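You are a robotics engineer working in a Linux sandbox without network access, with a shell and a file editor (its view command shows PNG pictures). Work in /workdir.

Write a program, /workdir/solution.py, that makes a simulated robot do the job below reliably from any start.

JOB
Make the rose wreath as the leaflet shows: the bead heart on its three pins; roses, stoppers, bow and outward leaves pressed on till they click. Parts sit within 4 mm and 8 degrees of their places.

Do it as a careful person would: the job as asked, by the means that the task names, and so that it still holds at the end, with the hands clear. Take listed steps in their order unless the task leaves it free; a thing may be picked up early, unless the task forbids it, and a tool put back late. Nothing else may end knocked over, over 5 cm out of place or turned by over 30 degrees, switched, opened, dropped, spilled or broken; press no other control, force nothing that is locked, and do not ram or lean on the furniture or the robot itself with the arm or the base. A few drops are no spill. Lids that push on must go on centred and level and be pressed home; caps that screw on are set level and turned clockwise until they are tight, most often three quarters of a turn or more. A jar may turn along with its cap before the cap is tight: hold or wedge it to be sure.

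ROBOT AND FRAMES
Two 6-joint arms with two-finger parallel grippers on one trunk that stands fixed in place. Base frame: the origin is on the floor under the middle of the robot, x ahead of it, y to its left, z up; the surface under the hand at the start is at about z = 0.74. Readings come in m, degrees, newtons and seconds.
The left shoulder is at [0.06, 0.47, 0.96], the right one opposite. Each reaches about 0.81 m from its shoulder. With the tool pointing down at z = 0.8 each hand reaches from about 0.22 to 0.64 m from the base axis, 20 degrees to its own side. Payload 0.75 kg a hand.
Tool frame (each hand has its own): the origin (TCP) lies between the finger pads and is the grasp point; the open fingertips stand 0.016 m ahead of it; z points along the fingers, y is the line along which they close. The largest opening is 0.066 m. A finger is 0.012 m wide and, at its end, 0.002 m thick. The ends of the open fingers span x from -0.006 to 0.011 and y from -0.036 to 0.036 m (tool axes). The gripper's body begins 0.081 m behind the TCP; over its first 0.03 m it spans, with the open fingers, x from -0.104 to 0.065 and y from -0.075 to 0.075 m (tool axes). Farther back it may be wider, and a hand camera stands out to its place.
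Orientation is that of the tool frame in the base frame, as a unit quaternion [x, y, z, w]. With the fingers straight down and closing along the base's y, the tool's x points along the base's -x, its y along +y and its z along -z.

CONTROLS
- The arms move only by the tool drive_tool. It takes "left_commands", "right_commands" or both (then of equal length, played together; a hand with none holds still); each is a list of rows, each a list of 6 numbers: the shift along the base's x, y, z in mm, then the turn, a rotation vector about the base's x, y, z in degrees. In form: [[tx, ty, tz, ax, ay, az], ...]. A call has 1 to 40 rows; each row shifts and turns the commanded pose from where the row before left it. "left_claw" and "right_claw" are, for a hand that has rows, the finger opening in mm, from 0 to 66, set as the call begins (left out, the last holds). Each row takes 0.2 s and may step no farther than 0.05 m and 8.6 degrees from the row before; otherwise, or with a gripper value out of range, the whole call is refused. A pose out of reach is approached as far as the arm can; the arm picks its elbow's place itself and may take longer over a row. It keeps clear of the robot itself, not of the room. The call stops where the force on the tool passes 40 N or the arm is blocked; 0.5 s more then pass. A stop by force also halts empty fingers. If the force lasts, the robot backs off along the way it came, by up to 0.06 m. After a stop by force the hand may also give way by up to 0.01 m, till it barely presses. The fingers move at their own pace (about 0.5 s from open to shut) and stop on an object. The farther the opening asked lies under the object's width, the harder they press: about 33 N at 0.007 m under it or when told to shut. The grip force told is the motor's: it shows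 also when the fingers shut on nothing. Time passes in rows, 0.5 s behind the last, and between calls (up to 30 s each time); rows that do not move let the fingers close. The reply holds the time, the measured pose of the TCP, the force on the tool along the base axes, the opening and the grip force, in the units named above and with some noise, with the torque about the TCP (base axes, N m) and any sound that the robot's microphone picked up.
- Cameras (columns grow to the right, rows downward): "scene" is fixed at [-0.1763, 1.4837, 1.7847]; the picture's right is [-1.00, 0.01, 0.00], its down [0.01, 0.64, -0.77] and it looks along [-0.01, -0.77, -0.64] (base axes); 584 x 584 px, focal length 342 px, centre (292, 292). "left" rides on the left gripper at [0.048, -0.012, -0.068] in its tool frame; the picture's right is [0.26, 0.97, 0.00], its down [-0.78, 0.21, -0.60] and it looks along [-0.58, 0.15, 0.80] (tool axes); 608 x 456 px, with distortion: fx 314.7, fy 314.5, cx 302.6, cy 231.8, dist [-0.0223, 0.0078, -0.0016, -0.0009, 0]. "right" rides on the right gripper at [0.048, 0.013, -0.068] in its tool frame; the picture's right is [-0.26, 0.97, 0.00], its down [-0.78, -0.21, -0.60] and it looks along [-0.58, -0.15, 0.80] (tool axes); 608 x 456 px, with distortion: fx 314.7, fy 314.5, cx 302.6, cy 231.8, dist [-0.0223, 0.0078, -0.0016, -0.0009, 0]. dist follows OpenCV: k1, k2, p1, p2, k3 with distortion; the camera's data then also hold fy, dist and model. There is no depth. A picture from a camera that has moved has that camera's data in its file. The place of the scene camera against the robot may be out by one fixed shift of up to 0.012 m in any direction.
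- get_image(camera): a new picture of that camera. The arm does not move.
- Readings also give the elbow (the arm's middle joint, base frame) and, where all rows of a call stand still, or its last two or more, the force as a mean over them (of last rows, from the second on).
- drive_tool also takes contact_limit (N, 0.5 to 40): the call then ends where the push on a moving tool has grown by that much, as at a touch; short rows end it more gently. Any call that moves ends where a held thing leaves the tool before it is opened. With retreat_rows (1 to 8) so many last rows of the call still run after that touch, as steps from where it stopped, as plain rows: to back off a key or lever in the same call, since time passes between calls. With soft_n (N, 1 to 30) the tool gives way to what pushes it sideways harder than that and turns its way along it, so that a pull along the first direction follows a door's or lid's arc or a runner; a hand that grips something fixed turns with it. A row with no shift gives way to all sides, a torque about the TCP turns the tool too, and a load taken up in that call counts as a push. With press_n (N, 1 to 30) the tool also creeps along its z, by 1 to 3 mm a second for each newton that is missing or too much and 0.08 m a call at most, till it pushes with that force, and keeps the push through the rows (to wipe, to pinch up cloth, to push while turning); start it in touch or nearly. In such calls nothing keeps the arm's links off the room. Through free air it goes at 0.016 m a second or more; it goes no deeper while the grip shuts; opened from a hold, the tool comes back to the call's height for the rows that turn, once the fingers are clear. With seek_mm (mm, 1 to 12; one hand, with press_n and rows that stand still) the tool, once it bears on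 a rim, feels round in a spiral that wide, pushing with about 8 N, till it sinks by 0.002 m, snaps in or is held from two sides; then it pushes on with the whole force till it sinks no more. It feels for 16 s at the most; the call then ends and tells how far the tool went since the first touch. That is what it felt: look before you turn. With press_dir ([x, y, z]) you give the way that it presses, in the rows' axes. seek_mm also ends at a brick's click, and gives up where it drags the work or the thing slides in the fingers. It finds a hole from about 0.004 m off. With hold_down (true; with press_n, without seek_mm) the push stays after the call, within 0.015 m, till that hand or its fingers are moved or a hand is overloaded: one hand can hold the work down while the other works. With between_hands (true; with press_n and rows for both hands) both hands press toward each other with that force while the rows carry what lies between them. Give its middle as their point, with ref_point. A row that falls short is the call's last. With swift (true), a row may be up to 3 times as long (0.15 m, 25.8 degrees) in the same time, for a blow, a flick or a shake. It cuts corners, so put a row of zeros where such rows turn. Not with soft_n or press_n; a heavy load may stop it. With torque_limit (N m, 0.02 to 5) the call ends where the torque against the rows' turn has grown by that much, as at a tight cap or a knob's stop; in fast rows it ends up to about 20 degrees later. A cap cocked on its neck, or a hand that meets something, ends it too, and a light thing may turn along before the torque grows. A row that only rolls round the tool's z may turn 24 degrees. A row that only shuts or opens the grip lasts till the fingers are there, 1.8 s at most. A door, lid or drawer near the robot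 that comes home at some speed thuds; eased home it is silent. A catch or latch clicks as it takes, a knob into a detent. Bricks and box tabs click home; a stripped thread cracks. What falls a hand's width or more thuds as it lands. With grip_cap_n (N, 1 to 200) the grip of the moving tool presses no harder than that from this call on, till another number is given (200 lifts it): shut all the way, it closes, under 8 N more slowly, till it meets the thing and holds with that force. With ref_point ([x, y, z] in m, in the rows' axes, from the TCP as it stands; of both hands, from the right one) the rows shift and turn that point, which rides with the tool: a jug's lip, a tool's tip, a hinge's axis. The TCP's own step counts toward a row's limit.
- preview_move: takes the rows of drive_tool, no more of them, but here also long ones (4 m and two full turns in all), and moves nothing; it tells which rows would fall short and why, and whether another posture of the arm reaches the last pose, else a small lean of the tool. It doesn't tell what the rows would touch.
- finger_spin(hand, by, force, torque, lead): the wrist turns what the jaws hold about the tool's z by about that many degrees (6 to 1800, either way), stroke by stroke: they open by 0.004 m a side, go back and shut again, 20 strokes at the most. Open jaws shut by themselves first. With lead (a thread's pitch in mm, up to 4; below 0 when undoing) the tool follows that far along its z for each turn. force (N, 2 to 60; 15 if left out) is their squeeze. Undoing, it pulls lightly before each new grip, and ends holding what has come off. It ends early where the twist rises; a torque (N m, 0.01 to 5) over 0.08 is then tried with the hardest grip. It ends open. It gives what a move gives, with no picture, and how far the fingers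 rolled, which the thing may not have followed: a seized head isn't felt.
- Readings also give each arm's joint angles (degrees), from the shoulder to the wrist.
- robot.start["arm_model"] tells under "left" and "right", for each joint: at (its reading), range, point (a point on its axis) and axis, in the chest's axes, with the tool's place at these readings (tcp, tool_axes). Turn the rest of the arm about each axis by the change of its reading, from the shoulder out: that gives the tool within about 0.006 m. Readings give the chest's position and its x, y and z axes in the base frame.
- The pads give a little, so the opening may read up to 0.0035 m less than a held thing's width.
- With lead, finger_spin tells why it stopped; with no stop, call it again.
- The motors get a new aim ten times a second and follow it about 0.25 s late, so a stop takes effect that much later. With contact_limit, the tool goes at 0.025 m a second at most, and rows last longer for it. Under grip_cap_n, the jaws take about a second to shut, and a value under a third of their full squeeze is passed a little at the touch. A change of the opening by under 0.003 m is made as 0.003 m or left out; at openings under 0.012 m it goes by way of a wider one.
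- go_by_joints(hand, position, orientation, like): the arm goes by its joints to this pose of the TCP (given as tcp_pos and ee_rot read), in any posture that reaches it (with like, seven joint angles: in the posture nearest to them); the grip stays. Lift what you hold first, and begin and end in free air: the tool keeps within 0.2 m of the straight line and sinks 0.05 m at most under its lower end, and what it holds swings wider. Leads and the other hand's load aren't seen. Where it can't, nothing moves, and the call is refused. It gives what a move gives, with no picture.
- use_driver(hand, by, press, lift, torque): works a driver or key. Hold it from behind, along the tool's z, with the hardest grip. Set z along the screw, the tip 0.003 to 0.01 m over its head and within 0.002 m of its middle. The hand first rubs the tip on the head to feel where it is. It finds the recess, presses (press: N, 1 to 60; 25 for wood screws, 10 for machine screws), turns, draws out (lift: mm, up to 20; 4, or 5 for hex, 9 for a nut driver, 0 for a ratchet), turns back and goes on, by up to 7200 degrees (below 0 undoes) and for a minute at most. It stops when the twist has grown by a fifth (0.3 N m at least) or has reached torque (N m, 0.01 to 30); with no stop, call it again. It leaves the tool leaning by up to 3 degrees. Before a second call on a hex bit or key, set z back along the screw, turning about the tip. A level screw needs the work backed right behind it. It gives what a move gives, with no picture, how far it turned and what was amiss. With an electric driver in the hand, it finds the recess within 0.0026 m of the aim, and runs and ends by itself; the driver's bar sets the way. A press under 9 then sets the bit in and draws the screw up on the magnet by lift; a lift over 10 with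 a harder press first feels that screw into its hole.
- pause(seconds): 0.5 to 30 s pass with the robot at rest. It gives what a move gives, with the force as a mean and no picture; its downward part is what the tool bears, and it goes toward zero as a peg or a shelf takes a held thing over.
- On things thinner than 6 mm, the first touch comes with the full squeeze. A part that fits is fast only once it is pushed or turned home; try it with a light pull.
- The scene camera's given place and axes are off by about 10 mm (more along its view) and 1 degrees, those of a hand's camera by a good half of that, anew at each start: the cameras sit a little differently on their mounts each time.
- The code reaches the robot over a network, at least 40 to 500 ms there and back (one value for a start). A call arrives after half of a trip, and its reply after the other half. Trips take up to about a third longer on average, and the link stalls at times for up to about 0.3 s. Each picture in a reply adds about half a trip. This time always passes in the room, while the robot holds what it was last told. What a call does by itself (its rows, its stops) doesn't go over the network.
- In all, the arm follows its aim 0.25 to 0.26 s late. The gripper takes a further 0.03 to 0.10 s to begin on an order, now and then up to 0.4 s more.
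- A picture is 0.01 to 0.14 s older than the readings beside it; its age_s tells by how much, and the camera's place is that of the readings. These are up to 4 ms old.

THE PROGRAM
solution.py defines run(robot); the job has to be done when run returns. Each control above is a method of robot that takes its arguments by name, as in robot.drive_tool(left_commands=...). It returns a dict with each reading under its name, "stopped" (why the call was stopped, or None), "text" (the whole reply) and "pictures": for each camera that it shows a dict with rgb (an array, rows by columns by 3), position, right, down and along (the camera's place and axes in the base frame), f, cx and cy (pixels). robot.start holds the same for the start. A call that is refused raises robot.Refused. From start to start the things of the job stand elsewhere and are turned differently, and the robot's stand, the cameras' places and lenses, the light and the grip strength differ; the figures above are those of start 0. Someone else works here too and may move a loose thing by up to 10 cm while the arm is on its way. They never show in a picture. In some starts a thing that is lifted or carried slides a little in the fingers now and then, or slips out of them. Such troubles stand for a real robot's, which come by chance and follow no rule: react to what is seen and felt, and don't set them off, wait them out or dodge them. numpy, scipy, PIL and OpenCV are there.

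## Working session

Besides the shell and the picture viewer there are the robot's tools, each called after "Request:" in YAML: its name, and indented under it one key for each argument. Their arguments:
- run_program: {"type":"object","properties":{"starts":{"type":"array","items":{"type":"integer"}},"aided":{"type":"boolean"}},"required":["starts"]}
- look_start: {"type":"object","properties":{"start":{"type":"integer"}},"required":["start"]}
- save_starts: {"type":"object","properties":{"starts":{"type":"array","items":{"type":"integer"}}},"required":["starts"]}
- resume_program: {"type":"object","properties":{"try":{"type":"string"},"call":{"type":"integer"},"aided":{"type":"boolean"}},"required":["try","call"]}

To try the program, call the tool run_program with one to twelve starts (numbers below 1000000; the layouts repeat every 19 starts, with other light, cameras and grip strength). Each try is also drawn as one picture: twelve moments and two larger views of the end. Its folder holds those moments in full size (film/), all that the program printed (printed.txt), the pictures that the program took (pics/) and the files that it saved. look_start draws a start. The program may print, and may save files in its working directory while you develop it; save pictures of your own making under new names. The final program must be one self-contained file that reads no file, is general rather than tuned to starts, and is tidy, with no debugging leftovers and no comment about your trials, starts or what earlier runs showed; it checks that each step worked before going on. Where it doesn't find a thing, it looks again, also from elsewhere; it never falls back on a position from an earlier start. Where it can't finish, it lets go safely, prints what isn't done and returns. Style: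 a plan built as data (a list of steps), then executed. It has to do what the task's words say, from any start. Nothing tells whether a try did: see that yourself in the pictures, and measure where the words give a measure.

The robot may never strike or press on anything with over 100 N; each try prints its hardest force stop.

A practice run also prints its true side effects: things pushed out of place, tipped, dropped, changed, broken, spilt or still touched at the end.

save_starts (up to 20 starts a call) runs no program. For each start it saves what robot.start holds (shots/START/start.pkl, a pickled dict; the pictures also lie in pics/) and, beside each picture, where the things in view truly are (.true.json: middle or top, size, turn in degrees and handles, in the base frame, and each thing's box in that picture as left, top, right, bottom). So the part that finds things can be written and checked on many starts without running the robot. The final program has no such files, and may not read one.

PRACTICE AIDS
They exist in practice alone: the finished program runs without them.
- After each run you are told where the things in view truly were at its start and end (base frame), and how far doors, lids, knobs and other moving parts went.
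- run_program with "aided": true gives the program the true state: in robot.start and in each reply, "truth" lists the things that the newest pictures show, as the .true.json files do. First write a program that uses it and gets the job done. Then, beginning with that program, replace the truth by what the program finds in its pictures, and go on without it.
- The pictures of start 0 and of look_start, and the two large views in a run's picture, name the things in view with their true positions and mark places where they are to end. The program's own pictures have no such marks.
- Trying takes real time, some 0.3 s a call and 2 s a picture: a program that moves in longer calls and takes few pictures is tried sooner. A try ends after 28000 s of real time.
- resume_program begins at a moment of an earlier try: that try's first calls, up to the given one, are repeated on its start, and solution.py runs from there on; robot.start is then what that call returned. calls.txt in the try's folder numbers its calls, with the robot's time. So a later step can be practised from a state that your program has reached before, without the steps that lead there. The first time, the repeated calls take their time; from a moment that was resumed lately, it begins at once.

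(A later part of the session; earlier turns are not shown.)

```bash
cd /workdir; cat src/d_calib.py src/e_shapes.py src/f_find.py
```

```text
# ---------------------------------------------------------------- the form and the calibration on it

def mirrored(*pairs):
    return [(x / 1000, s * y / 1000) for x, y in pairs for s in ((1, -1) if y else (1,))]


# The form's own frame: on the bench, x from the heart's tip toward its notch.
RED_PEGS = mirrored((30, 27))
CREAM_PEGS = mirrored((82, 36), (-61, 0))
PINK_PEGS = mirrored((78, 91), (27, 80), (-19, 28))
LEAF_PEGS = mirrored((140.7, 97.9), (39.3, 150.1))
BOW_PEG = (-0.126, 0.0)
PINS = mirrored((123, 0), (-46, 85))
PAD, RIM = 0.024, 0.023
ROSE_PEG_TOP, RIM_PEG_TOP, PIN_TOP = 0.044, 0.038, 0.041
GREEN_PEGS = ([(*p, PAD, ROSE_PEG_TOP) for p in RED_PEGS + CREAM_PEGS + PINK_PEGS]
              + [(*p, RIM, RIM_PEG_TOP) for p in LEAF_PEGS + [BOW_PEG]])
PEG_MIDDLES = np.array([(x, y, (foot + top) / 2 - 0.0006) for x, y, foot, top in GREEN_PEGS])
PEG_SHAPES = np.array([np.vstack([circle(0.0025, foot, 12), circle(0.0025, top - 0.0035, 12), circle(0.001, top, 12)])
                       + (x, y, 0) for x, y, foot, top in GREEN_PEGS])
ERROR_SPREAD = np.r_[[0.006] * 3, [0.008] * 3, 0.02, 0.008, 0.008, 0.05, 0.05, 0.05, [0.004] * 3, 0.003, 0.003, 0.001]


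def green_spots(view):
    """Small dark green spots on a lighter ground, as rows of column, row and area."""
    smooth = blur(view.rgb, 0.8)
    red = smooth[..., 0]
    ground = cv2.morphologyEx(red, cv2.MORPH_CLOSE, disc(23))
    count, labels, boxes, middles = cv2.connectedComponentsWithStats(((red < 0.62 * ground) & (ground > 45)).astype(np.uint8))
    spots = []
    for i in range(1, count):
        x, y, w, h, area = boxes[i]
        if not 12 < area < 1200 or max(w, h) > 75 or not view.inside(np.array([[x, y], [x + w, y + h]]), 1).all():
            continue
        own = labels[y:y + h, x:x + w] == i
        r, g, b = smooth[y:y + h, x:x + w][own].mean(0)
        if g > 0.85 * r and b < 0.9 * g and area > 0.8 * cv2.contourArea(hull(np.argwhere(own))):
            spots.append((*middles[i], area))
    return np.reshape(spots, (-1, 3))


def guess_form(view):
    """The form's pose by the pattern of its pegs, and how many of them agree."""
    spots = green_spots(view)
    found = view.on_plane(spots[:, :2], TABLE + PEG_MIDDLES[0, 2]) @ [1, 1j, 0] if len(spots) else []
    pegs = PEG_MIDDLES @ [1, 1j, 0]
    best, pose = 0, None
    first, second = np.array(list(itertools.permutations(range(11), 2))).T
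    for a, b in itertools.combinations(found, 2):
        if not 0.04 < abs(b - a) < 0.13:
            continue
        turns = (b - a) / (pegs[second] - pegs[first])
        for turn, i in zip(turns, first):
            if abs(abs(turn) - 1) < 0.12:
                placed = a + (pegs - pegs[i]) * turn
                score = np.exp(-(abs(placed[:, None] - found).min(1) / 0.007) ** 2).sum()
                if score > best:
                    origin = a - pegs[i] * turn
                    best, pose = score, level(origin.real, origin.imag, TABLE, np.angle(turn))
    return pose, best


def match_pegs(view, form, slack):
    """Note in the view which pegs it shows and where their middles are. Slack is in pixels. Returns their number."""
    blobs = green_spots(view)
    if len(blobs) < 3:
        return 0
    points, spots = apply(form, PEG_MIDDLES), blobs[:, :2]
    pixels = view.project(points)
    shifts = (spots[:, None] - pixels).reshape(-1, 2)
    shifts = np.vstack([shifts[norm(shifts, axis=1) < slack], [0, 0]])
    gaps = norm(pixels[None, :, None] + shifts[:, None, None] - spots, axis=3).min(2)
    pixels = pixels + shifts[np.exp(-(gaps / min(9, slack)) ** 2).sum(1).argmax()]
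    camera = view.camera
    for limit in (12, 7, 3):
        gaps = norm(pixels[:, None] - spots, axis=2)
        seen = np.flatnonzero(gaps.min(1) < min(limit, slack))
        own = gaps.argmin(1)[seen]
        if len(seen) < 3:
            return 0
        fit = least_squares(lambda v: np.r_[(view.project(points[seen], view.camera @ twist(v)) - spots[own]).ravel(),
                                            v / np.repeat([0.01, 0.05], 3)], np.zeros(6), loss="soft_l1")
        camera = view.camera @ twist(fit.x)
        pixels = view.project(points, camera)
    whole, middles = [], []
    for peg, spot in zip(seen, blobs[own]):
        m = cv2.moments(hull(view.project(apply(form, PEG_SHAPES[peg]), camera)))
        if 0.7 < spot[2] / m["m00"] < 1.45:
            whole.append(peg)
            middles.append(spot[:2] + pixels[peg] - np.array([m["m10"], m["m01"]]) / m["m00"])
    view.pegs, view.peg_pixels = np.array(whole, int), np.reshape(middles, (-1, 2))
    return len(whole)


def adjust(arms, views, form):
    """Fit both arms' errors and the form's pose to the pegs seen in the views. Returns that pose and the misfit."""
    def unpack(x):
        for i, arm in enumerate(arms):
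            arm.set_errors(x[3 + 18 * i:21 + 18 * i] * ERROR_SPREAD)
        for view in views:
            view.refresh()
        return form @ level(x[0] * 0.02, x[1] * 0.02, 0, x[2] * 0.1)

    def misfit(x):
        points = apply(unpack(x), PEG_MIDDLES)
        gaps = [(v.project(points[v.pegs]) - v.peg_pixels) / np.where(v.pegs < 11, 0.7, 1.5)[:, None] for v in views]
        return np.r_[np.concatenate(gaps).ravel(), x[:3] * 0.1, x[3:]]

    start = np.concatenate([np.zeros(3)] + [arm.errors / ERROR_SPREAD for arm in arms])
    fit = least_squares(misfit, start, loss="soft_l1", f_scale=1.5, ftol=1e-4)
    return unpack(fit.x), 0.7 * np.median(abs(fit.fun[:-len(start)]))
# ---------------------------------------------------------------- shapes
# A shape is a list of convex pieces, each given by its corners. A part's frame lies at the mouth of its socket.

def corners(text):
    """Lists of points from millimetres: points are parted by commas, lists by semicolons."""
    return [np.array([point.split() for point in piece.split(",")], float) / 1000 for piece in text.split(";")]


def lathe(*rings):
    return np.vstack([circle(radius / 1000, z / 1000, 16) for radius, z in rings])


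def both_sides(*pieces):
    return [piece * (1, side, 1) for piece in pieces for side in (1, -1)]


def squashed(pieces, across, ratio):
    """The shape as the fingers flatten it along a direction."""
    return [piece + np.outer(piece @ across, across) * (ratio - 1) for piece in pieces]


PETALS = corners("""
    19.3 18.7 22.1, 12 24.1 22.7, 6.6 28.8 21.9, 2.9 29.7 22.9, -1.4 28.1 25.2, -6.6 22.6 26.3;
    17 -20.1 26.6, 23.1 -16.2 23.7, 25.7 -14 24.2, 27.6 -11.3 26.2, 27.8 -7.2 27.3, 25 -1.4 26.9;
    -2.7 -20.8 29, 5.1 -20.8 35.2, 10.1 -23.7 28, 14 -23 28, 19.2 -18.6 25.9, 18.9 -14 27.7;
    -23.1 -1.3 27, -21.4 -7.5 29.4, -19.2 -12.2 29.3, -21.3 -15.4 20.6, -18.9 -18.5 22.2, -11.8 -20.5 22.4;
    -6.2 24.7 29.9, -12.1 25.7 26.3, -16.5 23.9 24.9, -16.8 16.5 32.4, -20.9 13.5 26.9, -24.2 7.1 28.6;
    -20.1 14.9 27.1, -23.2 9.9 27.5, -24.6 5.2 30.6, -24.6 0.3 22.5, -22.3 -5.6 27.1, -20.9 -11.6 27.1;
    21.3 -10.4 33, 22.1 -9.3 33.1, 26.8 -0.8 29.7, 27.1 2.4 28.9, 25.5 5.2 29.3, 21.7 10.7 27.5;
    20.2 6 29.6, 22.1 9.6 27.8, 18.3 20.2 22.2, 17.2 17.9 27.4, 10.1 20.1 33.9, 6.6 21.7 30.6;
    -18.9 -14.8 27, -14.8 -21.5 29.7, -12.4 -23.5 31.3, -8.6 -24 32.1, -3.4 -22.7 33, 2 -20.3 32.7;
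    -11.4 17.6 35.9, -17.1 18.8 30.2, -23.2 10.1 26.9, -25 3.2 30.6, -19 -1.1 33.4, -17.1 -7.1 31.6;
    -1.6 -17.7 35.8, 3.9 -22.3 31.6, 10.9 -22.9 31, 15.3 -16.8 35.9, 17.9 -12.2 35.6, 16.8 -5.9 36.2;
    12 17.6 37.3, 6.6 20.4 32.6, -0.6 21.6 32.7, -9.6 25.5 28.4, -12.5 19.9 32.6, -12.4 13.1 34.8""")
ROSE = ([np.vstack([petal, petal.mean(0) * (0.3, 0.3, 0) + (0, 0, 0.014)]) for petal in PETALS]
        + [lathe((16.2, 11.8), (21, 22)), lathe((10, 30), (15.6, 38), (8.3, 41))])
STOPPER = [lathe((6.6, 0), (9, 4), (9, 16), (6.6, 20))]
SPRIG = [lathe((8, 0), (8, 16.4), (5.1, 19))] + corners("""
    4.8 2.6 4.5, 8.3 13.6 6.4, 13.7 20.8 9.5, 22.1 25 8, 31 25.3 6, 41.6 22.8 5.6, 47.6 19.2 3, 45.1 13.6 5.6,
    37.9 6.2 8.9, 29.6 1.1 11.5, 21.5 -2.5 6.3, 13.3 -2.8 6;
    4.4 -2.8 4.4, 13.4 3.1 5.9, 21.7 3.9 6, 32.4 3.9 9, 40.2 -3.1 5.8, 45.8 -12.1 5.3, 47.6 -19.3 2.9, 41.3 -21.7 5.8,
    29.3 -21.4 9.5, 21.2 -19.4 8.1, 14.5 -16.1 6.6, 9 -11.1 4.2""")
BOW = [lathe((8.8, 0), (8.8, 17.9), (5.9, 20.7))] + both_sides(*corners("""
    3.6 6 9.9, -3.5 5.8 7.9, 8.1 41.9 10.6, -12.3 40.7 5.3, 10.9 40.1 15.5, -15.8 41.3 14.2, 7.2 22.6 13.3,
    -9.5 24.2 15.4;
    -5 1 4, -3.1 5.7 3.7, -39.9 30.2 3.5, -35.3 18.8 5.8;
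    -5.1 -1.4 5.3, -3 4 4, -36.8 19.4 4.7, -46.3 11.1 2.5"""))
BEAD_LINE, = corners("""
    -103.6 0, -94.9 11.7, -84 22.2, -73.2 32.6, -62.4 42.9, -51.5 53.4, -40.6 63.8, -29.7 74.2, -18.8 84.7, -8 95,
    2.9 105.5, 14.2 115.5, 26.8 123.5, 40.9 128.5, 55.6 130.7, 70.6 129.6, 84.9 125.2, 98.1 118.1, 109.4 108.1,
    118.4 96.2, 124.8 82.7, 127.9 68, 127.9 53.1, 125 38.2, 118.7 24.5, 109.8 12.5, 102.4 0""")
BEAD_MIDDLES = np.array([(x, y, 0.009) for x, y in np.vstack([BEAD_LINE, BEAD_LINE[-2:0:-1] * (1, -1)])])
BEAD = lathe(*[(7.2 * np.cos(a), 7.2 * np.sin(a)) for a in rad([-72, -36, 0, 36, 72])])
BEADS = [BEAD + middle for middle in BEAD_MIDDLES]
FORM_LINE, = corners("""
    -141 0, -136.1 7.2, -88.9 51.9, -43.5 96, 5.5 142.9, 15 151.4, 34.1 162.2, 59.8 168.4, 89.7 166.1, 117.9 154,
    138.9 134.8, 152.1 112.9, 159.1 85.8, 157.3 56.8, 150.4 40.1, 138.3 11, 133.7 0""")
FORM = both_sides(np.array([(x, y, z) for z in (0.0062, 0.0206) for x, y in FORM_LINE]))

# How a thing looks: its shape, the ranges of its tints, the mix of red, green and blue in which it stands out,
# the height of its widest level, and in how many turns it is looked for.
Look = namedtuple("Look", "pieces warm green mix plane turns")
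LOOKS = {
    "red rose": Look(ROSE, (1.0, 9), (-9, -0.55), (1, -1, 0), 0.028, 1),
    "cream rose": Look(ROSE, (0.3, 0.95), (-0.03, 0.19), (1, 0, -1), 0.028, 1),
    "pink rose": Look(ROSE, (0.26, 1.05), (-0.3, -0.035), (1, -0.3, -0.7), 0.028, 1),
    "stopper": Look(STOPPER, (0.9, 9), (-9, -0.5), (1, -1, 0), 0.011, 1),
    "leaf sprig": Look(SPRIG, (0.38, 9), (0.2, 9), (-0.4, 1, -0.6), 0.008, 24),
    "bow": Look(BOW, (0.45, 0.9), (-0.52, -0.27), (1, -1, 0), 0.007, 36),
    "bead heart": Look(BEADS, (0.2, 0.6), (-0.06, 0.09), (1, 0, -0.6), 0.009, 120),
    "form": Look(FORM, (0.28, 9), (-9, 9), (1, 0, -1), 0.018, 72),
}


# ---------------------------------------------------------------- finding things

CELL = 0.002
Fit = namedtuple("Fit", "pose quality seen")
ON_BENCH = np.array([0.01, 0.01, 1e-5, 1e-4, 1e-4, 0.3])


class Area:
    """A rectangle of the bench, as a grid of cells: rows along x, columns along y."""

    def __init__(self, low, high):
        self.low = np.array(low[:2], float)
        self.points = np.stack(np.meshgrid(*[np.arange(a, b, CELL) for a, b in zip(self.low, high)], indexing="ij"), -1)

    @classmethod
    def around(cls, pos, reach):
        return cls(pos[:2] - reach, pos[:2] + reach)

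    def plan(self, views, images, height):
        """The images of the views laid on a level plane: their sum, and how many show each cell."""
        total, count = np.zeros((2, *self.points.shape[:2]), np.float32)
        for view, image in zip(views, images):
            eye = view.camera[:3, 3]
            reach = 1.6 * (eye[2] - TABLE - height)
            (i, k), (j, m) = self.cells([eye - reach, eye + reach])
            if i < k and j < m:
                points = self.points[i:k + 1, j:m + 1]
                pixels = view.project(np.dstack([points, np.full(points.shape[:2], TABLE + height)]))
                seen = view.inside(pixels) & (sample(view.fingers, pixels) == 0) & (norm(points - eye[:2], axis=2) < reach)
                total[i:k + 1, j:m + 1] += sample(image, pixels) * seen
                count[i:k + 1, j:m + 1] += seen
        return total, count

    def cells(self, points):
        index = np.round((np.asarray(points)[..., :2] - self.low) / CELL).astype(int)
        return tuple(np.moveaxis(np.clip(index, 0, np.array(self.points.shape[:2]) - 1), -1, 0))


def footprint(pieces, yaw):
    half = int(max(norm(piece[:, :2], axis=1).max() for piece in pieces) / CELL) + 8
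    mask = np.zeros((2 * half + 1,) * 2, np.uint8)
    for piece in pieces:
        cells = hull((piece @ rot_z(yaw).T)[:, 1::-1] / CELL + half)
        cv2.fillConvexPoly(mask, np.round(cells * 16).astype(np.int32), 1, shift=4)
    return mask


@functools.cache
def stencils(kind):
    """For each turn of a thing, weights that add up its footprint and take off a band around it."""
    look, result = LOOKS[kind], []
    for yaw in np.arange(look.turns) * 2 * np.pi / look.turns:
        inner = footprint(look.pieces, yaw)
        band = cv2.dilate(inner, disc(13)) - cv2.dilate(inner, disc(3))
        result.append((yaw, (inner / inner.sum() - band / band.sum()).astype(np.float32)))
    return result


def best_matches(area, evidence, patterns, least):
    """Poses at which one of the patterns matches the evidence best, with their scores, the best first."""
    if evidence.max() <= 0:
        return []
    score, yaws = np.full(evidence.shape, -1.0, np.float32), np.zeros(evidence.shape)
    for yaw, pattern in patterns:
        match = cv2.filter2D(evidence.astype(np.float32), -1, pattern, borderType=cv2.BORDER_CONSTANT)
        yaws[match > score] = yaw
        score = np.maximum(score, match)
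    peaks = np.argwhere((score > least) & (score == cv2.dilate(score, disc(15))))
    found = [(score[i, j], level(*area.points[i, j], TABLE, yaws[i, j])) for i, j in peaks]
    return sorted(found, key=lambda match: -match[0])


def spot(views, kind, area, least, lift=0.0):
    """Rough poses of upright things of this kind, by colour and footprint."""
    look = LOOKS[kind]
    total, count = area.plan(views, [view.tinted(look.warm, look.green) - 0.5 for view in views], look.plane + lift)
    return [(score, raised(pose, lift)) for score, pose in best_matches(area, total / np.maximum(count, 1), stencils(kind), least)]


class Sight:
    """A shape as one view shows it. It finds the edges of the picture next to the shape's outline."""

    def __init__(self, view, pieces, mix, hidden=0, weight=1.0):
        self.view, self.pieces, self.weight = view, pieces, weight
        self.image = blur(view.rgb @ np.float32(mix), 0.7)
        self.hidden = view.hidden | hidden

    def outline(self, pose):
        """Points of the outline that are in sight, their pixels and normals, and their share of the whole."""
        view, points, normals = self.view, [], []
        mask = np.zeros(self.image.shape, np.uint8)
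        for piece in self.pieces:
            pixels = view.project(apply(pose, piece))
            a = cv2.convexHull(pixels.astype(np.float32), returnPoints=False)[:, 0]
            b = np.roll(a, -1)
            cv2.fillConvexPoly(mask, np.round(pixels[a] * 16).astype(np.int32), 1, shift=4)
            edges = pixels[b] - pixels[a]
            lengths = norm(edges, axis=1)
            ends = np.cumsum(lengths)
            along = np.arange(1.5, ends[-1], max(3, ends[-1] / 400))
            i = np.searchsorted(ends, along)
            share = ((ends[i] - along) / lengths[i])[:, None]
            points.append(piece[a[i]] * share + piece[b[i]] * (1 - share))
            normals.append(edges[i, ::-1] * (1, -1) / lengths[i, None])
        points, normals = apply(pose, np.vstack(points)), np.vstack(normals)
        pixels = view.project(points)
        framed = view.inside(pixels, 6)
        outer = ~framed | (sample(mask, pixels + 2.2 * normals) == 0)
        seen = outer & framed & (sample(self.hidden, pixels + 3 * normals) + sample(self.hidden, pixels - 3 * normals) == 0)
        return points[seen], pixels[seen], normals[seen], seen.sum() / max(outer.sum(), 1)

    def gaps(self, pixels, normals, reach):
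        """How far outward the picture's edge lies from each pixel, and whether there is one within reach."""
        steps = np.arange(-reach - 2, reach + 2.1, 0.5)
        profile = sample(self.image, pixels[:, None] + steps[:, None] * normals[:, None])
        fall, steps = profile[:, :-4] - profile[:, 4:], steps[2:-2]
        best = (fall * np.exp(-0.5 * (steps / reach) ** 2)).argmax(1)
        top = fall[np.arange(len(fall)), best]
        weights = np.clip(fall - 0.5 * top[:, None], 0, None) * (abs(steps - steps[best, None]) <= 2.5)
        return weights @ steps / (weights.sum(1) + 1e-9), (top > 3.5) & (abs(steps[best]) < reach)


def fit(sights, pose, spread=ON_BENCH, reaches=(12, 8, 5, 3, 3), pivot=None):
    """Move a pose till the outlines lie on the pictures' edges.

    Spread tells how far it is likely to be off along and about the axes of the pivot (its own frame if none)."""
    pivot = pose if pivot is None else pivot
    rest, x = inv(pivot) @ pose, np.zeros(6)
    for reach in reaches:
        rows, misses, hits, shares = [np.eye(6)], [-x], [], []
        for sight in sights:
            points, pixels, normals, share = sight.outline(pose)
            gaps, found = sight.gaps(pixels, normals, reach)
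            slopes = np.stack([((sight.view.project(points + d * 1e-5) - pixels) * normals).sum(1) * 1e5
                               for d in pivot[:3, :3].T], 1)
            levers = (points - pivot[:3, 3]) @ pivot[:3, :3] - x[:3] * spread[:3]
            weights = found * sight.weight / 2 / np.hypot(1, gaps / (0.25 * reach + 0.3))
            rows.append(np.c_[slopes, np.cross(levers, slopes)] * spread * weights[:, None])
            misses.append(gaps * weights)
            hits.append(found * np.exp(-0.5 * (gaps / 1.6) ** 2))
            shares.append(share)
        x = x + np.linalg.lstsq(np.vstack(rows), np.concatenate(misses), rcond=None)[0]
        pose = pivot @ twist(x * spread) @ rest
    hits = np.concatenate(hits)
    return Fit(pose, hits.sum() / (len(hits) + 2), max(shares))


def fit_turned(sights, pose, spread=ON_BENCH):
    """Like fit, for a shape whose turn about its axis is unknown."""
    pose = fit(sights, pose, spread * (1, 1, 1, 1, 1, 1e-3), (16, 12, 12)).pose
    tries = [fit(sights, pose @ level(0, 0, 0, yaw), spread, (8, 4)) for yaw in rad(np.arange(0, 360, 18))]
    tries.sort(key=lambda result: -result.quality)
    return max((fit(sights, result.pose, spread, (6, 4, 3)) for result in tries[:3]), key=lambda result: result.quality)


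def texture(view):
    grey = np.log(blur(view.rgb.sum(2), 1.0) + 20)
    detail = grey - blur(grey, 5)
    return np.clip(128 + 50 * detail / np.sqrt(blur(detail ** 2, 7) + 0.02 ** 2), 0, 255).astype(np.uint8)


def follow_texture(before, pieces, grip, now, spread, pivot):
    """Where a held part is in the tool's frame now, by how its markings have moved since the view before."""
    mask = cv2.erode(before.cover(pieces, before.tool @ grip) & (1 - before.fingers), disc(15))
    images = texture(before), texture(now)
    old = cv2.goodFeaturesToTrack(images[0], 90, 0.02, 7, mask=mask, blockSize=7)
    if old is None or len(old) < 12:
        return Fit(grip, 0.0, 0.0)
    new, found, _ = cv2.calcOpticalFlowPyrLK(*images, old, None, winSize=(19, 19), maxLevel=2)
    to_part = inv(before.tool @ grip)
    eye, rays = apply(to_part, before.camera[:3, 3]), before.rays(old[:, 0]) @ to_part[:3, :3].T
    faces = ConvexHull(np.vstack(pieces)).equations
    slopes = rays @ faces[:, :3].T
    depths = np.where(slopes < 0, -(faces[:, :3] @ eye + faces[:, 3]) / np.minimum(slopes, -1e-9), 0).max(1) + 0.002
    points = apply(inv(pivot) @ grip, eye + rays * depths[:, None])

    def misses(x):
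        return (now.project(apply(now.tool @ pivot @ twist(x * spread), points)) - new[:, 0]) * found

    x = np.zeros(6)
    for scale in (6.0, 1.0):
        x = least_squares(lambda x: np.r_[misses(x).ravel() / 1.5, x], x, loss="cauchy", f_scale=scale).x
    return Fit(pivot @ twist(x * spread) @ inv(pivot) @ grip, np.mean((norm(misses(x), axis=1) < 1.5) & (found[:, 0] > 0)), 1.0)
```

```bash
cd /workdir; cat src/g_room.py src/h_bench.py
```

```text
# ---------------------------------------------------------------- room for the hand, and ways to hold a part

BENCH = Area((0.1, -0.62), (0.86, 0.8))
PINCH = np.array([0.0025, 0, 0.010])
HOVER = 0.055
DECK_EDGE, DECK_TOP = 0.135, 0.92
LEAFLET_WIDTH, LEAFLET_HEIGHT, LEAFLET_LEAN = 0.42, 0.27, rad(30)
FORM_POSTS = [(x, y, radius, 0.018) for radius, places in [
    (0.091, mirrored((70, 77))), (0.075, mirrored((15, 45))), (0.07, mirrored((-40, 0))), (0.039, mirrored((-88, 0))),
    (0.017, mirrored((-122, 0)))] for x, y in places]

# How a part is handled: its bulk as upright posts (x, y, radius, top), the width and height of the place where it
# is pinched, the opening to come down with, and the hand's best heading against the part (none if it is round).
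Grasp = namedtuple("Grasp", "posts width height opening heading")
ROSE_GRASP = Grasp([(0, 0, 0.0225, 0.04)], 0.045, 0.026, 0.06, None)
GRASPS = {
    "red rose": ROSE_GRASP, "cream rose": ROSE_GRASP, "pink rose": ROSE_GRASP,
    "stopper": Grasp([(0, 0, 0.009, 0.02)], 0.018, 0.014, 0.036, None),
    "leaf sprig": Grasp([(0, 0, 0.008, 0.019)] + [(x, y, 0.013, 0.011) for x, y in mirrored((20, 10), (35, 12))],
                        0.016, 0.012, 0.034, 0),
    "bow": Grasp([(0, 0, 0.009, 0.02)] + [(x, y, 0.013, 0.012) for x, y in mirrored((0, 18), (0, 32), (-28, 13))],
                 0.018, 0.013, 0.034, 90),
    "bead heart": Grasp([(x, y, 0.0075, 0.015) for x, y, _ in BEAD_MIDDLES], 0.015, 0.009, 0.034, None),
}


def box(xs, ys, zs):
    return np.array(list(itertools.product(xs, ys, zs))) / 1000


@functools.cache
def hand_points(side, opening):
    """Points on the outside of a hand, in the tool's frame."""
    tip, root = FINGER[:4], FINGER[4:8]
    levels = [tip + (root - tip) * share for share in (0, 0.08, 0.18, 0.27, 0.36, 0.46, 0.58, 0.75, 1)]
    finger = np.vstack(levels + [(level[1] + level[3]) / 2 for level in levels]) + (0, opening / 2, 0)
    lens = 13 if side == "right" else -13
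    return np.vstack([finger, finger * (1, -1, 1), box((-28, 0, 28), (-75, -50, -25, 0, 25, 50, 75), (-81,)),
                      box((-30, 30), (-75, 0, 75), (-125,)), box((35, 65), (lens - 18, lens, lens + 18), (-68, -100)),
                      box((-104, -80, -55), (-30, 0, 30), (-95, -150))])


def hand_shape(side, opening):
    """A hand as convex pieces: its two fingers, and all that lies behind them."""
    points = hand_points(side, opening)
    fingers = [(FINGER + (0, opening / 2, 0)) * (1, way, 1) for way in (1, -1)]
    return fingers + [np.vstack([points[points[:, 2] < -0.06], box((-30, 30), (-45, 45), (-55, -230))])]


def posts_at(posts, pose):
    return [(*apply(pose, (x, y, 0))[:2], radius, pose[2, 3] - TABLE + top) for x, y, radius, top in posts]


class Obstacles:
    """Upright posts and the leaning leaflet. For each level it holds the distance to the nearest post."""

    STEP, LEVELS, FAR = 0.004, 20, 0.04

    def __init__(self, posts, leaflet):
        self.leaflet = leaflet
        self.field = np.full((self.LEVELS, *BENCH.points.shape[:2]), self.FAR, np.float32)
        for x, y, radius, top in posts:
            (i, k), (j, m) = BENCH.cells(np.array([x, y]) + np.array([[-1], [1]]) * (radius + self.FAR))
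            gap = norm(BENCH.points[i:k, j:m] - (x, y), axis=2) - radius
            own = self.field[:min(int(top / self.STEP) + 1, self.LEVELS - 1), i:k, j:m]
            np.minimum(own, gap, out=own)

    def clearance(self, poses, points):
        """For each pose, the least distance of these points of it from any obstacle."""
        x, y, z = np.moveaxis(poses[..., :3, :3] @ points.T + poses[..., :3, 3:], -2, 0)
        levels = np.clip(np.floor((z - TABLE) / self.STEP - 0.25), 0, self.LEVELS - 1)
        gaps = map_coordinates(self.field, [levels, (x - BENCH.low[0]) / CELL, (y - BENCH.low[1]) / CELL], order=1, mode="nearest")
        gaps = np.min([gaps, 3 * (z - TABLE), np.maximum(x - DECK_EDGE, z - DECK_TOP)], 0)
        if self.leaflet is not None:
            x, y, z = np.moveaxis(apply(inv(self.leaflet), np.stack([x, y, z], -1)), -1, 0)
            ahead = z * np.sin(LEAFLET_LEAN) - x * np.cos(LEAFLET_LEAN)
            gaps = np.minimum(gaps, np.max([ahead, abs(y) - LEAFLET_WIDTH / 2, z - LEAFLET_HEIGHT], 0) - 0.006)
        return gaps.min(-1)


def pinching(point, heading, lean):
    return tool_pose(point, heading, lean) @ frame(pos=-PINCH)


@functools.cache
def holds(kind):
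    """The tool's poses in the part's frame by which it may be held, and what speaks against each."""
    grasp, ways = GRASPS[kind], []
    if kind == "bead heart":
        for before, (x, y, _), after in zip(np.roll(BEAD_MIDDLES, 1, 0), BEAD_MIDDLES, np.roll(BEAD_MIDDLES, -1, 0)):
            along = (after - before) / norm(after - before)
            lever = abs((BEAD_MIDDLES.mean(0) - (x, y, 0)) @ along)
            if lever < 0.035 and norm(after - before) > 0.028:
                ways += [(pinching((x, y, grasp.height), np.arctan2(way * along[1], way * along[0]), rad(lean)),
                          (lever / 0.02) ** 2 + (lean / 15) ** 2) for way in (1, -1) for lean in (-10, 0, 10)]
    else:
        for heading in [0] if is_round(kind) else range(0, 360, 15):
            askew = 0 if is_round(kind) else abs((heading - grasp.heading + 90) % 180 - 90)
            ways += [(pinching((0, 0, grasp.height + 0.0025 * (askew > 20)), rad(heading), rad(lean)),
                      ((lean - 4) / 18) ** 2 + min(askew / 15, 2.5) ** 2) for lean in (-25, -10, 0, 8, 16, 24, 32, 40, 47)]
    return np.array([pose for pose, _ in ways]), np.array([cost for _, cost in ways])


def is_round(kind):
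    return GRASPS[kind].heading is None and kind != "bead heart"


def turns(count):
    return np.array([level(0, 0, 0, yaw) for yaw in np.arange(count) * 2 * np.pi / count])


def effort(arm, tools, opening, obstacles, slack=0.0):
    """What speaks against working at each of these tool poses: joints near their ends, a twisted forearm, little room."""
    margin = np.minimum(arm.margin(tools), arm.margin(frame(pos=(0, 0, HOVER)) @ tools))
    cost = (arm.joints_for(tools)[..., 3] / rad(22)) ** 2 + 3 * np.clip(1 - margin / rad(18), 0, 1) ** 2
    cost[(margin < rad(3) - 10 * slack) | (cost > 9 + 1000 * slack)] = np.inf
    able = np.isfinite(cost)
    if able.any():
        gaps = np.concatenate([obstacles.clearance(some, hand_points(arm.side, opening))
                               for some in np.array_split(tools[able], able.sum() // 2000 + 1)])
        cost[able] += np.where(gaps > -0.003 - slack, (np.clip(0.007 - gaps, 0, 1) / 0.003) ** 2, np.inf)
    return cost


# ---------------------------------------------------------------- what stands on the bench

STOCK = {"red rose": 2, "cream rose": 3, "pink rose": 6, "bead heart": 1, "leaf sprig": 4, "bow": 1, "stopper": 3}
CALIBRATION_VIEWS = [(0, 0, 0.26, 0), (50, -5, 0.24, 0), (90, 0, 0.28, 0), (25, 22, 0.2, 0.05), (0, 35, 0.2, 0),
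                     (-25, 22, 0.2, -0.05), (-90, 0, 0.28, 0), (-50, -5, 0.24, 0), (0, -20, 0.22, 0), (20, 5, 0.18, -0.05)]
SURVEY_VIEWS = {"right": [(0.45, -0.13, 5), (0.45, -0.36, 5), (0.23, -0.36, 0), (0.23, -0.12, 0)],
                "left": [(0.46, 0.2, 5), (0.48, 0.5, 5), (0.23, 0.5, 0), (0.23, 0.22, 0)]}
SAFE_HEIGHT = TABLE + 0.105


class Part:
    def __init__(self, kind, pose):
        self.kind, self.pose, self.look, self.grasp = kind, pose, LOOKS[kind], GRASPS[kind]
        self.slot = None

    @property
    def middle(self):
        return apply(self.pose, np.mean(self.grasp.posts, 0)[:3] * (1, 1, 0))


class Bench:
    """The two arms and what their cameras have found."""

    def __init__(self, robot):
        self.robot = robot
        self.arms = [Arm(robot, side) for side in HANDS]
        self.form, self.leaflet, self.parts, self.clutter, self.bare = None, None, [], [], None
        self.busy, self.doubts = set(self.arms), []

    # -- moving about

    def obstacles(self, without=None):
        posts = list(self.clutter)
        if self.form is not None:
            posts += posts_at(FORM_POSTS + [(x, y, 0.0025, top) for x, y, _, top in GREEN_PEGS]
                              + [(x, y, 0.002, PIN_TOP) for x, y in PINS], self.form)
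        for part in self.parts:
            if part is not without:
                posts += posts_at(part.grasp.posts, part.pose if part.slot is None else self.form @ part.slot)
        return Obstacles(posts, self.leaflet)

    def travel(self, arm, pose, hang=0.02, **options):
        """Take the tool up, across and down to a pose. Hang is how far a load reaches below the tool."""
        for other in self.busy - {arm}:
            self.park(other)
        self.busy.add(arm)
        here, lowest = arm.pose, SAFE_HEIGHT + hang - 0.02
        first, last = (raised(m, max(0, lowest - m[2, 3])) for m in (here, pose))
        if norm(pose[:2, 3] - here[:2, 3]) < 0.012 and norm(turn_between(here, pose)) < rad(12):
            path = arm.line(here, pose, 0.02)
        else:
            path = arm.line(here, first, 0.03) + self.crossing(arm, first, last) + arm.line(last, pose, 0.025)
        if arm.follow(path, **options):
            raise Trouble(f"the {arm.side} arm was stopped on its way")

    def crossing(self, arm, first, last):
        """A swing from one pose to another, drawn in toward the shoulder where the leaflet is in the way."""
        q0, q1 = arm.joints_for(first), arm.joints_for(last)
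        n = int(max(norm(last[:3, 3] - first[:3, 3]) / 0.035, abs(q1 - q0).max() / rad(8))) + 1
        obstacles, shares = Obstacles([], self.leaflet), np.arange(1, n + 1) / n
        for inward in (0, 0.04, 0.08, 0.12):
            poses = np.array([arm.pose_at(q0 + (q1 - q0) * t) for t in shares])
            poses[:, 2, 3] = first[2, 3] + (last[2, 3] - first[2, 3]) * shares
            outward = poses[:, :2, 3] - arm.shoulder[:2]
            poses[:, :2, 3] -= outward / norm(outward, axis=1)[:, None] * (inward * np.sin(np.pi * shares))[:, None]
            if n < 3 or obstacles.clearance(poses[:-1], hand_points(arm.side, 0.066)).min() > 0.008:
                break
        return list(arm.joints_for(poses))

    def park(self, arm):
        side = np.sign(arm.shoulder[1])
        self.busy = {arm}
        self.travel(arm, tool_pose((0.3, 0.42 * side, 0.98), rad(-12) * side, 0))
        self.busy = set()

    def view_from(self, arm, point, turn=0, lean=0, distance=0.24, aside=0, shoot=True):
        """Take a picture of a point from about this far; turn and lean are in degrees. None if out of reach."""
        pose = tool_pose((0, 0, 0), arm.bearing(point) + rad(turn), rad(lean))
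        camera = pose @ arm.mount
        pose[:3, 3] = point + pose[:3, 1] * aside - camera[:3, :3] @ (0, -0.22, 0.975) * distance - camera[:3, 3]
        pose[2, 3] = max(pose[2, 3], SAFE_HEIGHT)
        obstacles = Obstacles([], self.leaflet)
        for back in np.arange(0, 0.25, 0.01):
            there = shifted(pose, rot_z(arm.bearing(point)) @ (-back, 0, 0))
            if arm.margin(there) > 0.1 and obstacles.clearance(there, hand_points(arm.side, 0.066)) > 0.01:
                self.travel(arm, there, rest=3, claw=0.066)
                return arm.look() if shoot else None
        return None

    # -- the form

    def find_form(self, views):
        matches = spot(views, "form", BENCH, 0.3)
        fits = [fit([Sight(view, FORM, LOOKS["form"].mix) for view in views], pose, reaches=(16, 12, 8)) for _, pose in matches[:1]]
        return fits[0].pose if fits else None

    def calibrate(self):
        """Look at the form's pegs from many sides, to learn how each arm and its camera truly stand."""
        guesses = [guess_form(View(arm, self.robot.start["pictures"][arm.side])) for arm in self.arms]
        for arm, (x, y, lean) in [(arm, place) for arm in self.arms for place in SURVEY_VIEWS[arm.side][::-1]]:
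            if max(score for _, score in guesses) >= 6:
                break
            self.travel(arm, tool_pose((x, y / 2, 1.03), 0, rad(lean)), rest=3)
            guesses.append(guess_form(arm.look()))
        form, score = max(guesses, key=lambda guess: guess[1])
        say("form guess", score, len(guesses))  #dbg
        if score < 4:
            raise Trouble("the heart form was not found")
        views = []
        for arm in self.arms:
            for number, way in enumerate(CALIBRATION_VIEWS):
                view = self.view_from(arm, apply(form, (0.02, 0, 0.03)), *way)
                if view is not None and match_pegs(view, form, 70) >= 6:
                    views.append(view)
                if views and number in (0, 2, len(CALIBRATION_VIEWS) - 1):
                    form, misfit = adjust(self.arms, views, form)
            say("calib", arm.side, len(views), misfit, arm.errors[:3] * 1e3, np.degrees(arm.errors[3:12]))  #dbg
            if sum(view.arm is arm for view in views) < 4 or misfit > 0.6:
                raise Trouble(f"the {arm.side} camera could not be calibrated")
        self.form = form
        note("calib", errors=[a.errors for a in self.arms], form=form)  #dbg

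    def cover(self, view, without=None):
        """Mask of what the known parts cover in a view."""
        mask = np.zeros_like(view.fingers)
        for part in self.parts:
            if part is not without:
                mask |= view.cover(part.look.pieces, part.pose if part.slot is None else self.form @ part.slot)
        return cv2.dilate(mask, disc(5))

    def locate_form(self, views, slot, without=None):
        """Take up the form's place anew, from its outline and its free pegs, above all the one at this slot."""
        taken = [part.slot[:2, 3] for part in self.parts if part.slot is not None]
        free = [peg for peg, middle in zip(PEG_SHAPES, PEG_MIDDLES) if all(norm(middle[:2] - spot) > 0.005 for spot in taken)]
        own = [peg for peg in free if norm(peg.mean(0)[:2] - slot[:2, 3]) < 0.005]
        outlines, pegs = [], []
        for view in views:
            hidden = self.cover(view, without)
            outlines.append(Sight(view, FORM, LOOKS["form"].mix, hidden, 0.3))
            pegs += [Sight(view, some, (-1, 0, 0), hidden, weight) for some, weight in ((free, 1), (own, 2)) if some]
        spread = np.array([0.003, 0.003, 1e-5, 1e-4, 1e-4, 0.01])
        rough = fit(outlines, self.form, spread, (20, 12), self.form @ slot)
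        result = fit(outlines + pegs, rough.pose, spread, (8, 5, 3, 3), rough.pose @ slot)
        say("   form", (result.pose @ slot - self.form @ slot)[:2, 3] * 1e3, np.degrees(yaw_of(result.pose)), "rough", (rough.pose @ slot - self.form @ slot)[:2, 3] * 1e3, "q", result.quality, np.array([fit([s], result.pose, spread * 1e-3, (3,)).seen for s in outlines + pegs]))  #dbg
        if result.quality > 0.45:
            self.form = result.pose
        return result.quality > 0.45

    # -- the loose parts

    def survey(self):
        """Look over the whole bench, and list the loose parts and whatever else is in the way."""
        views = []
        for arm in self.arms[::-1]:
            for x, y, lean in SURVEY_VIEWS[arm.side]:
                self.travel(arm, tool_pose((x, y, 1.03), rad(-12) * np.sign(y), rad(lean)), rest=3, claw=0.066)
                note("survey")  #dbg
                views.append(arm.look())
        self.parts = [part for part in self.parts if part.slot is not None]
        for kind, count in STOCK.items():
            for part in self.ranked(views, kind):
                if sum(other.kind == kind for other in self.parts) < count and self.is_new(part):
                    self.parts.append(part)
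        self.map_clutter(views)
        say("survey", {k: [(p.pose[:2, 3] * 1e3).round().tolist() for p in self.parts if p.kind == k and p.slot is None] for k in STOCK}, self.leaflet[:2, 3], len(self.clutter))  #dbg

    def ranked(self, views, kind):
        """The candidates of a kind. Those off the work mat, or that failed a near look before, come last."""
        own_mat = BENCH.plan(views, [view.tinted((-0.2, 0.14), (-0.08, 0.08)) - 0.5 for view in views], 0)[0] > 0
        own_mat = cv2.morphologyEx(own_mat.astype(np.uint8), cv2.MORPH_OPEN, disc(15))
        away = cv2.distanceTransform(1 - own_mat, cv2.DIST_L2, 5) * CELL

        def doubt(part):
            failures = sum(other.kind == kind and norm(other.middle - part.middle) < 0.015 for other in self.doubts)
            return failures + (away[BENCH.cells(part.middle)] > 0.07)

        return sorted(self.candidates(views, kind, BENCH, 0.6), key=doubt)

    def is_new(self, part, without=None):
        return all(norm(part.middle - other.middle) > 0.022 + 0.012 * ("rose" in other.kind) for other in self.parts
                   if other is not without and other.slot is None and (other.kind == "bead heart") == (part.kind == "bead heart"))

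    def candidates(self, views, kind, area, least):
        """Upright parts of a kind that stand free of the form, the likeliest first."""
        look, found = LOOKS[kind], []
        for group in [views] if kind == "bead heart" else [[view] for view in views]:
            matches = spot(group, kind, area, least * (0.7 if kind == "bead heart" else 1))
            sights = [Sight(view, look.pieces, look.mix) for view in group] if matches else []
            for score, pose in matches:
                if look.turns > 1:
                    pose, quality, _ = fit(sights, pose, reaches=(12, 6, 4))
                    score *= quality
                if score > 0.6 * least and cv2.pointPolygonTest(hull(np.vstack(FORM)[:, :2] * 0.93), apply(inv(self.form), pose[:3, 3])[:2], False) < 0:
                    found.append((score, Part(kind, pose)))
        return [part for _, part in sorted(found, key=lambda match: -match[0])]

    def map_clutter(self, views):
        """Map the bare mat. The leaflet is told by its long front edge; other unknown things count as obstacles."""
        mats = [view.tinted((-9, 0.14), (-0.08, 0.3)) for view in views]
        total, count = BENCH.plan(views, mats, 0)
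        self.bare = cv2.morphologyEx((total > 0.5).astype(np.uint8), cv2.MORPH_OPEN, disc(3))
        strip, patterns = box((0, 24), (-500 * LEAFLET_WIDTH, 500 * LEAFLET_WIDTH), (0,)), []
        for yaw in rad(np.arange(-24, 25, 2)):
            inner = footprint([strip], yaw)
            band = cv2.dilate(inner | footprint([strip - (0.024, 0, 0)], yaw), np.ones((1, 17))) - inner
            patterns.append((yaw, (inner / inner.sum() - band / band.sum()).astype(np.float32)))
        matches = best_matches(BENCH, (0.5 - self.bare) * (count > 0), patterns, 0.5)
        self.leaflet = next((pose for _, pose in matches if self.form[0, 3] < pose[0, 3] < BENCH.points[-1, 0, 0] - 0.1), None)
        known = [cv2.dilate(self.cover(view) | view.cover(FORM, self.form), disc(13)) for view in views]
        strange = BENCH.plan(views, [(1 - mat) * (1 - mask) for mat, mask in zip(mats, known)], 0)[0]
        ground = cv2.morphologyEx(1 - self.bare, cv2.MORPH_OPEN, np.ones((65, 65)))
        clutter = cv2.erode(((strange > count - 0.5) & (count > 0) & (ground == 0)).astype(np.uint8), disc(5))
        self.clutter = [(x, y, 0.007, 0.05) for x, y in BENCH.points[::4, ::4][clutter[::4, ::4] > 0]]
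```

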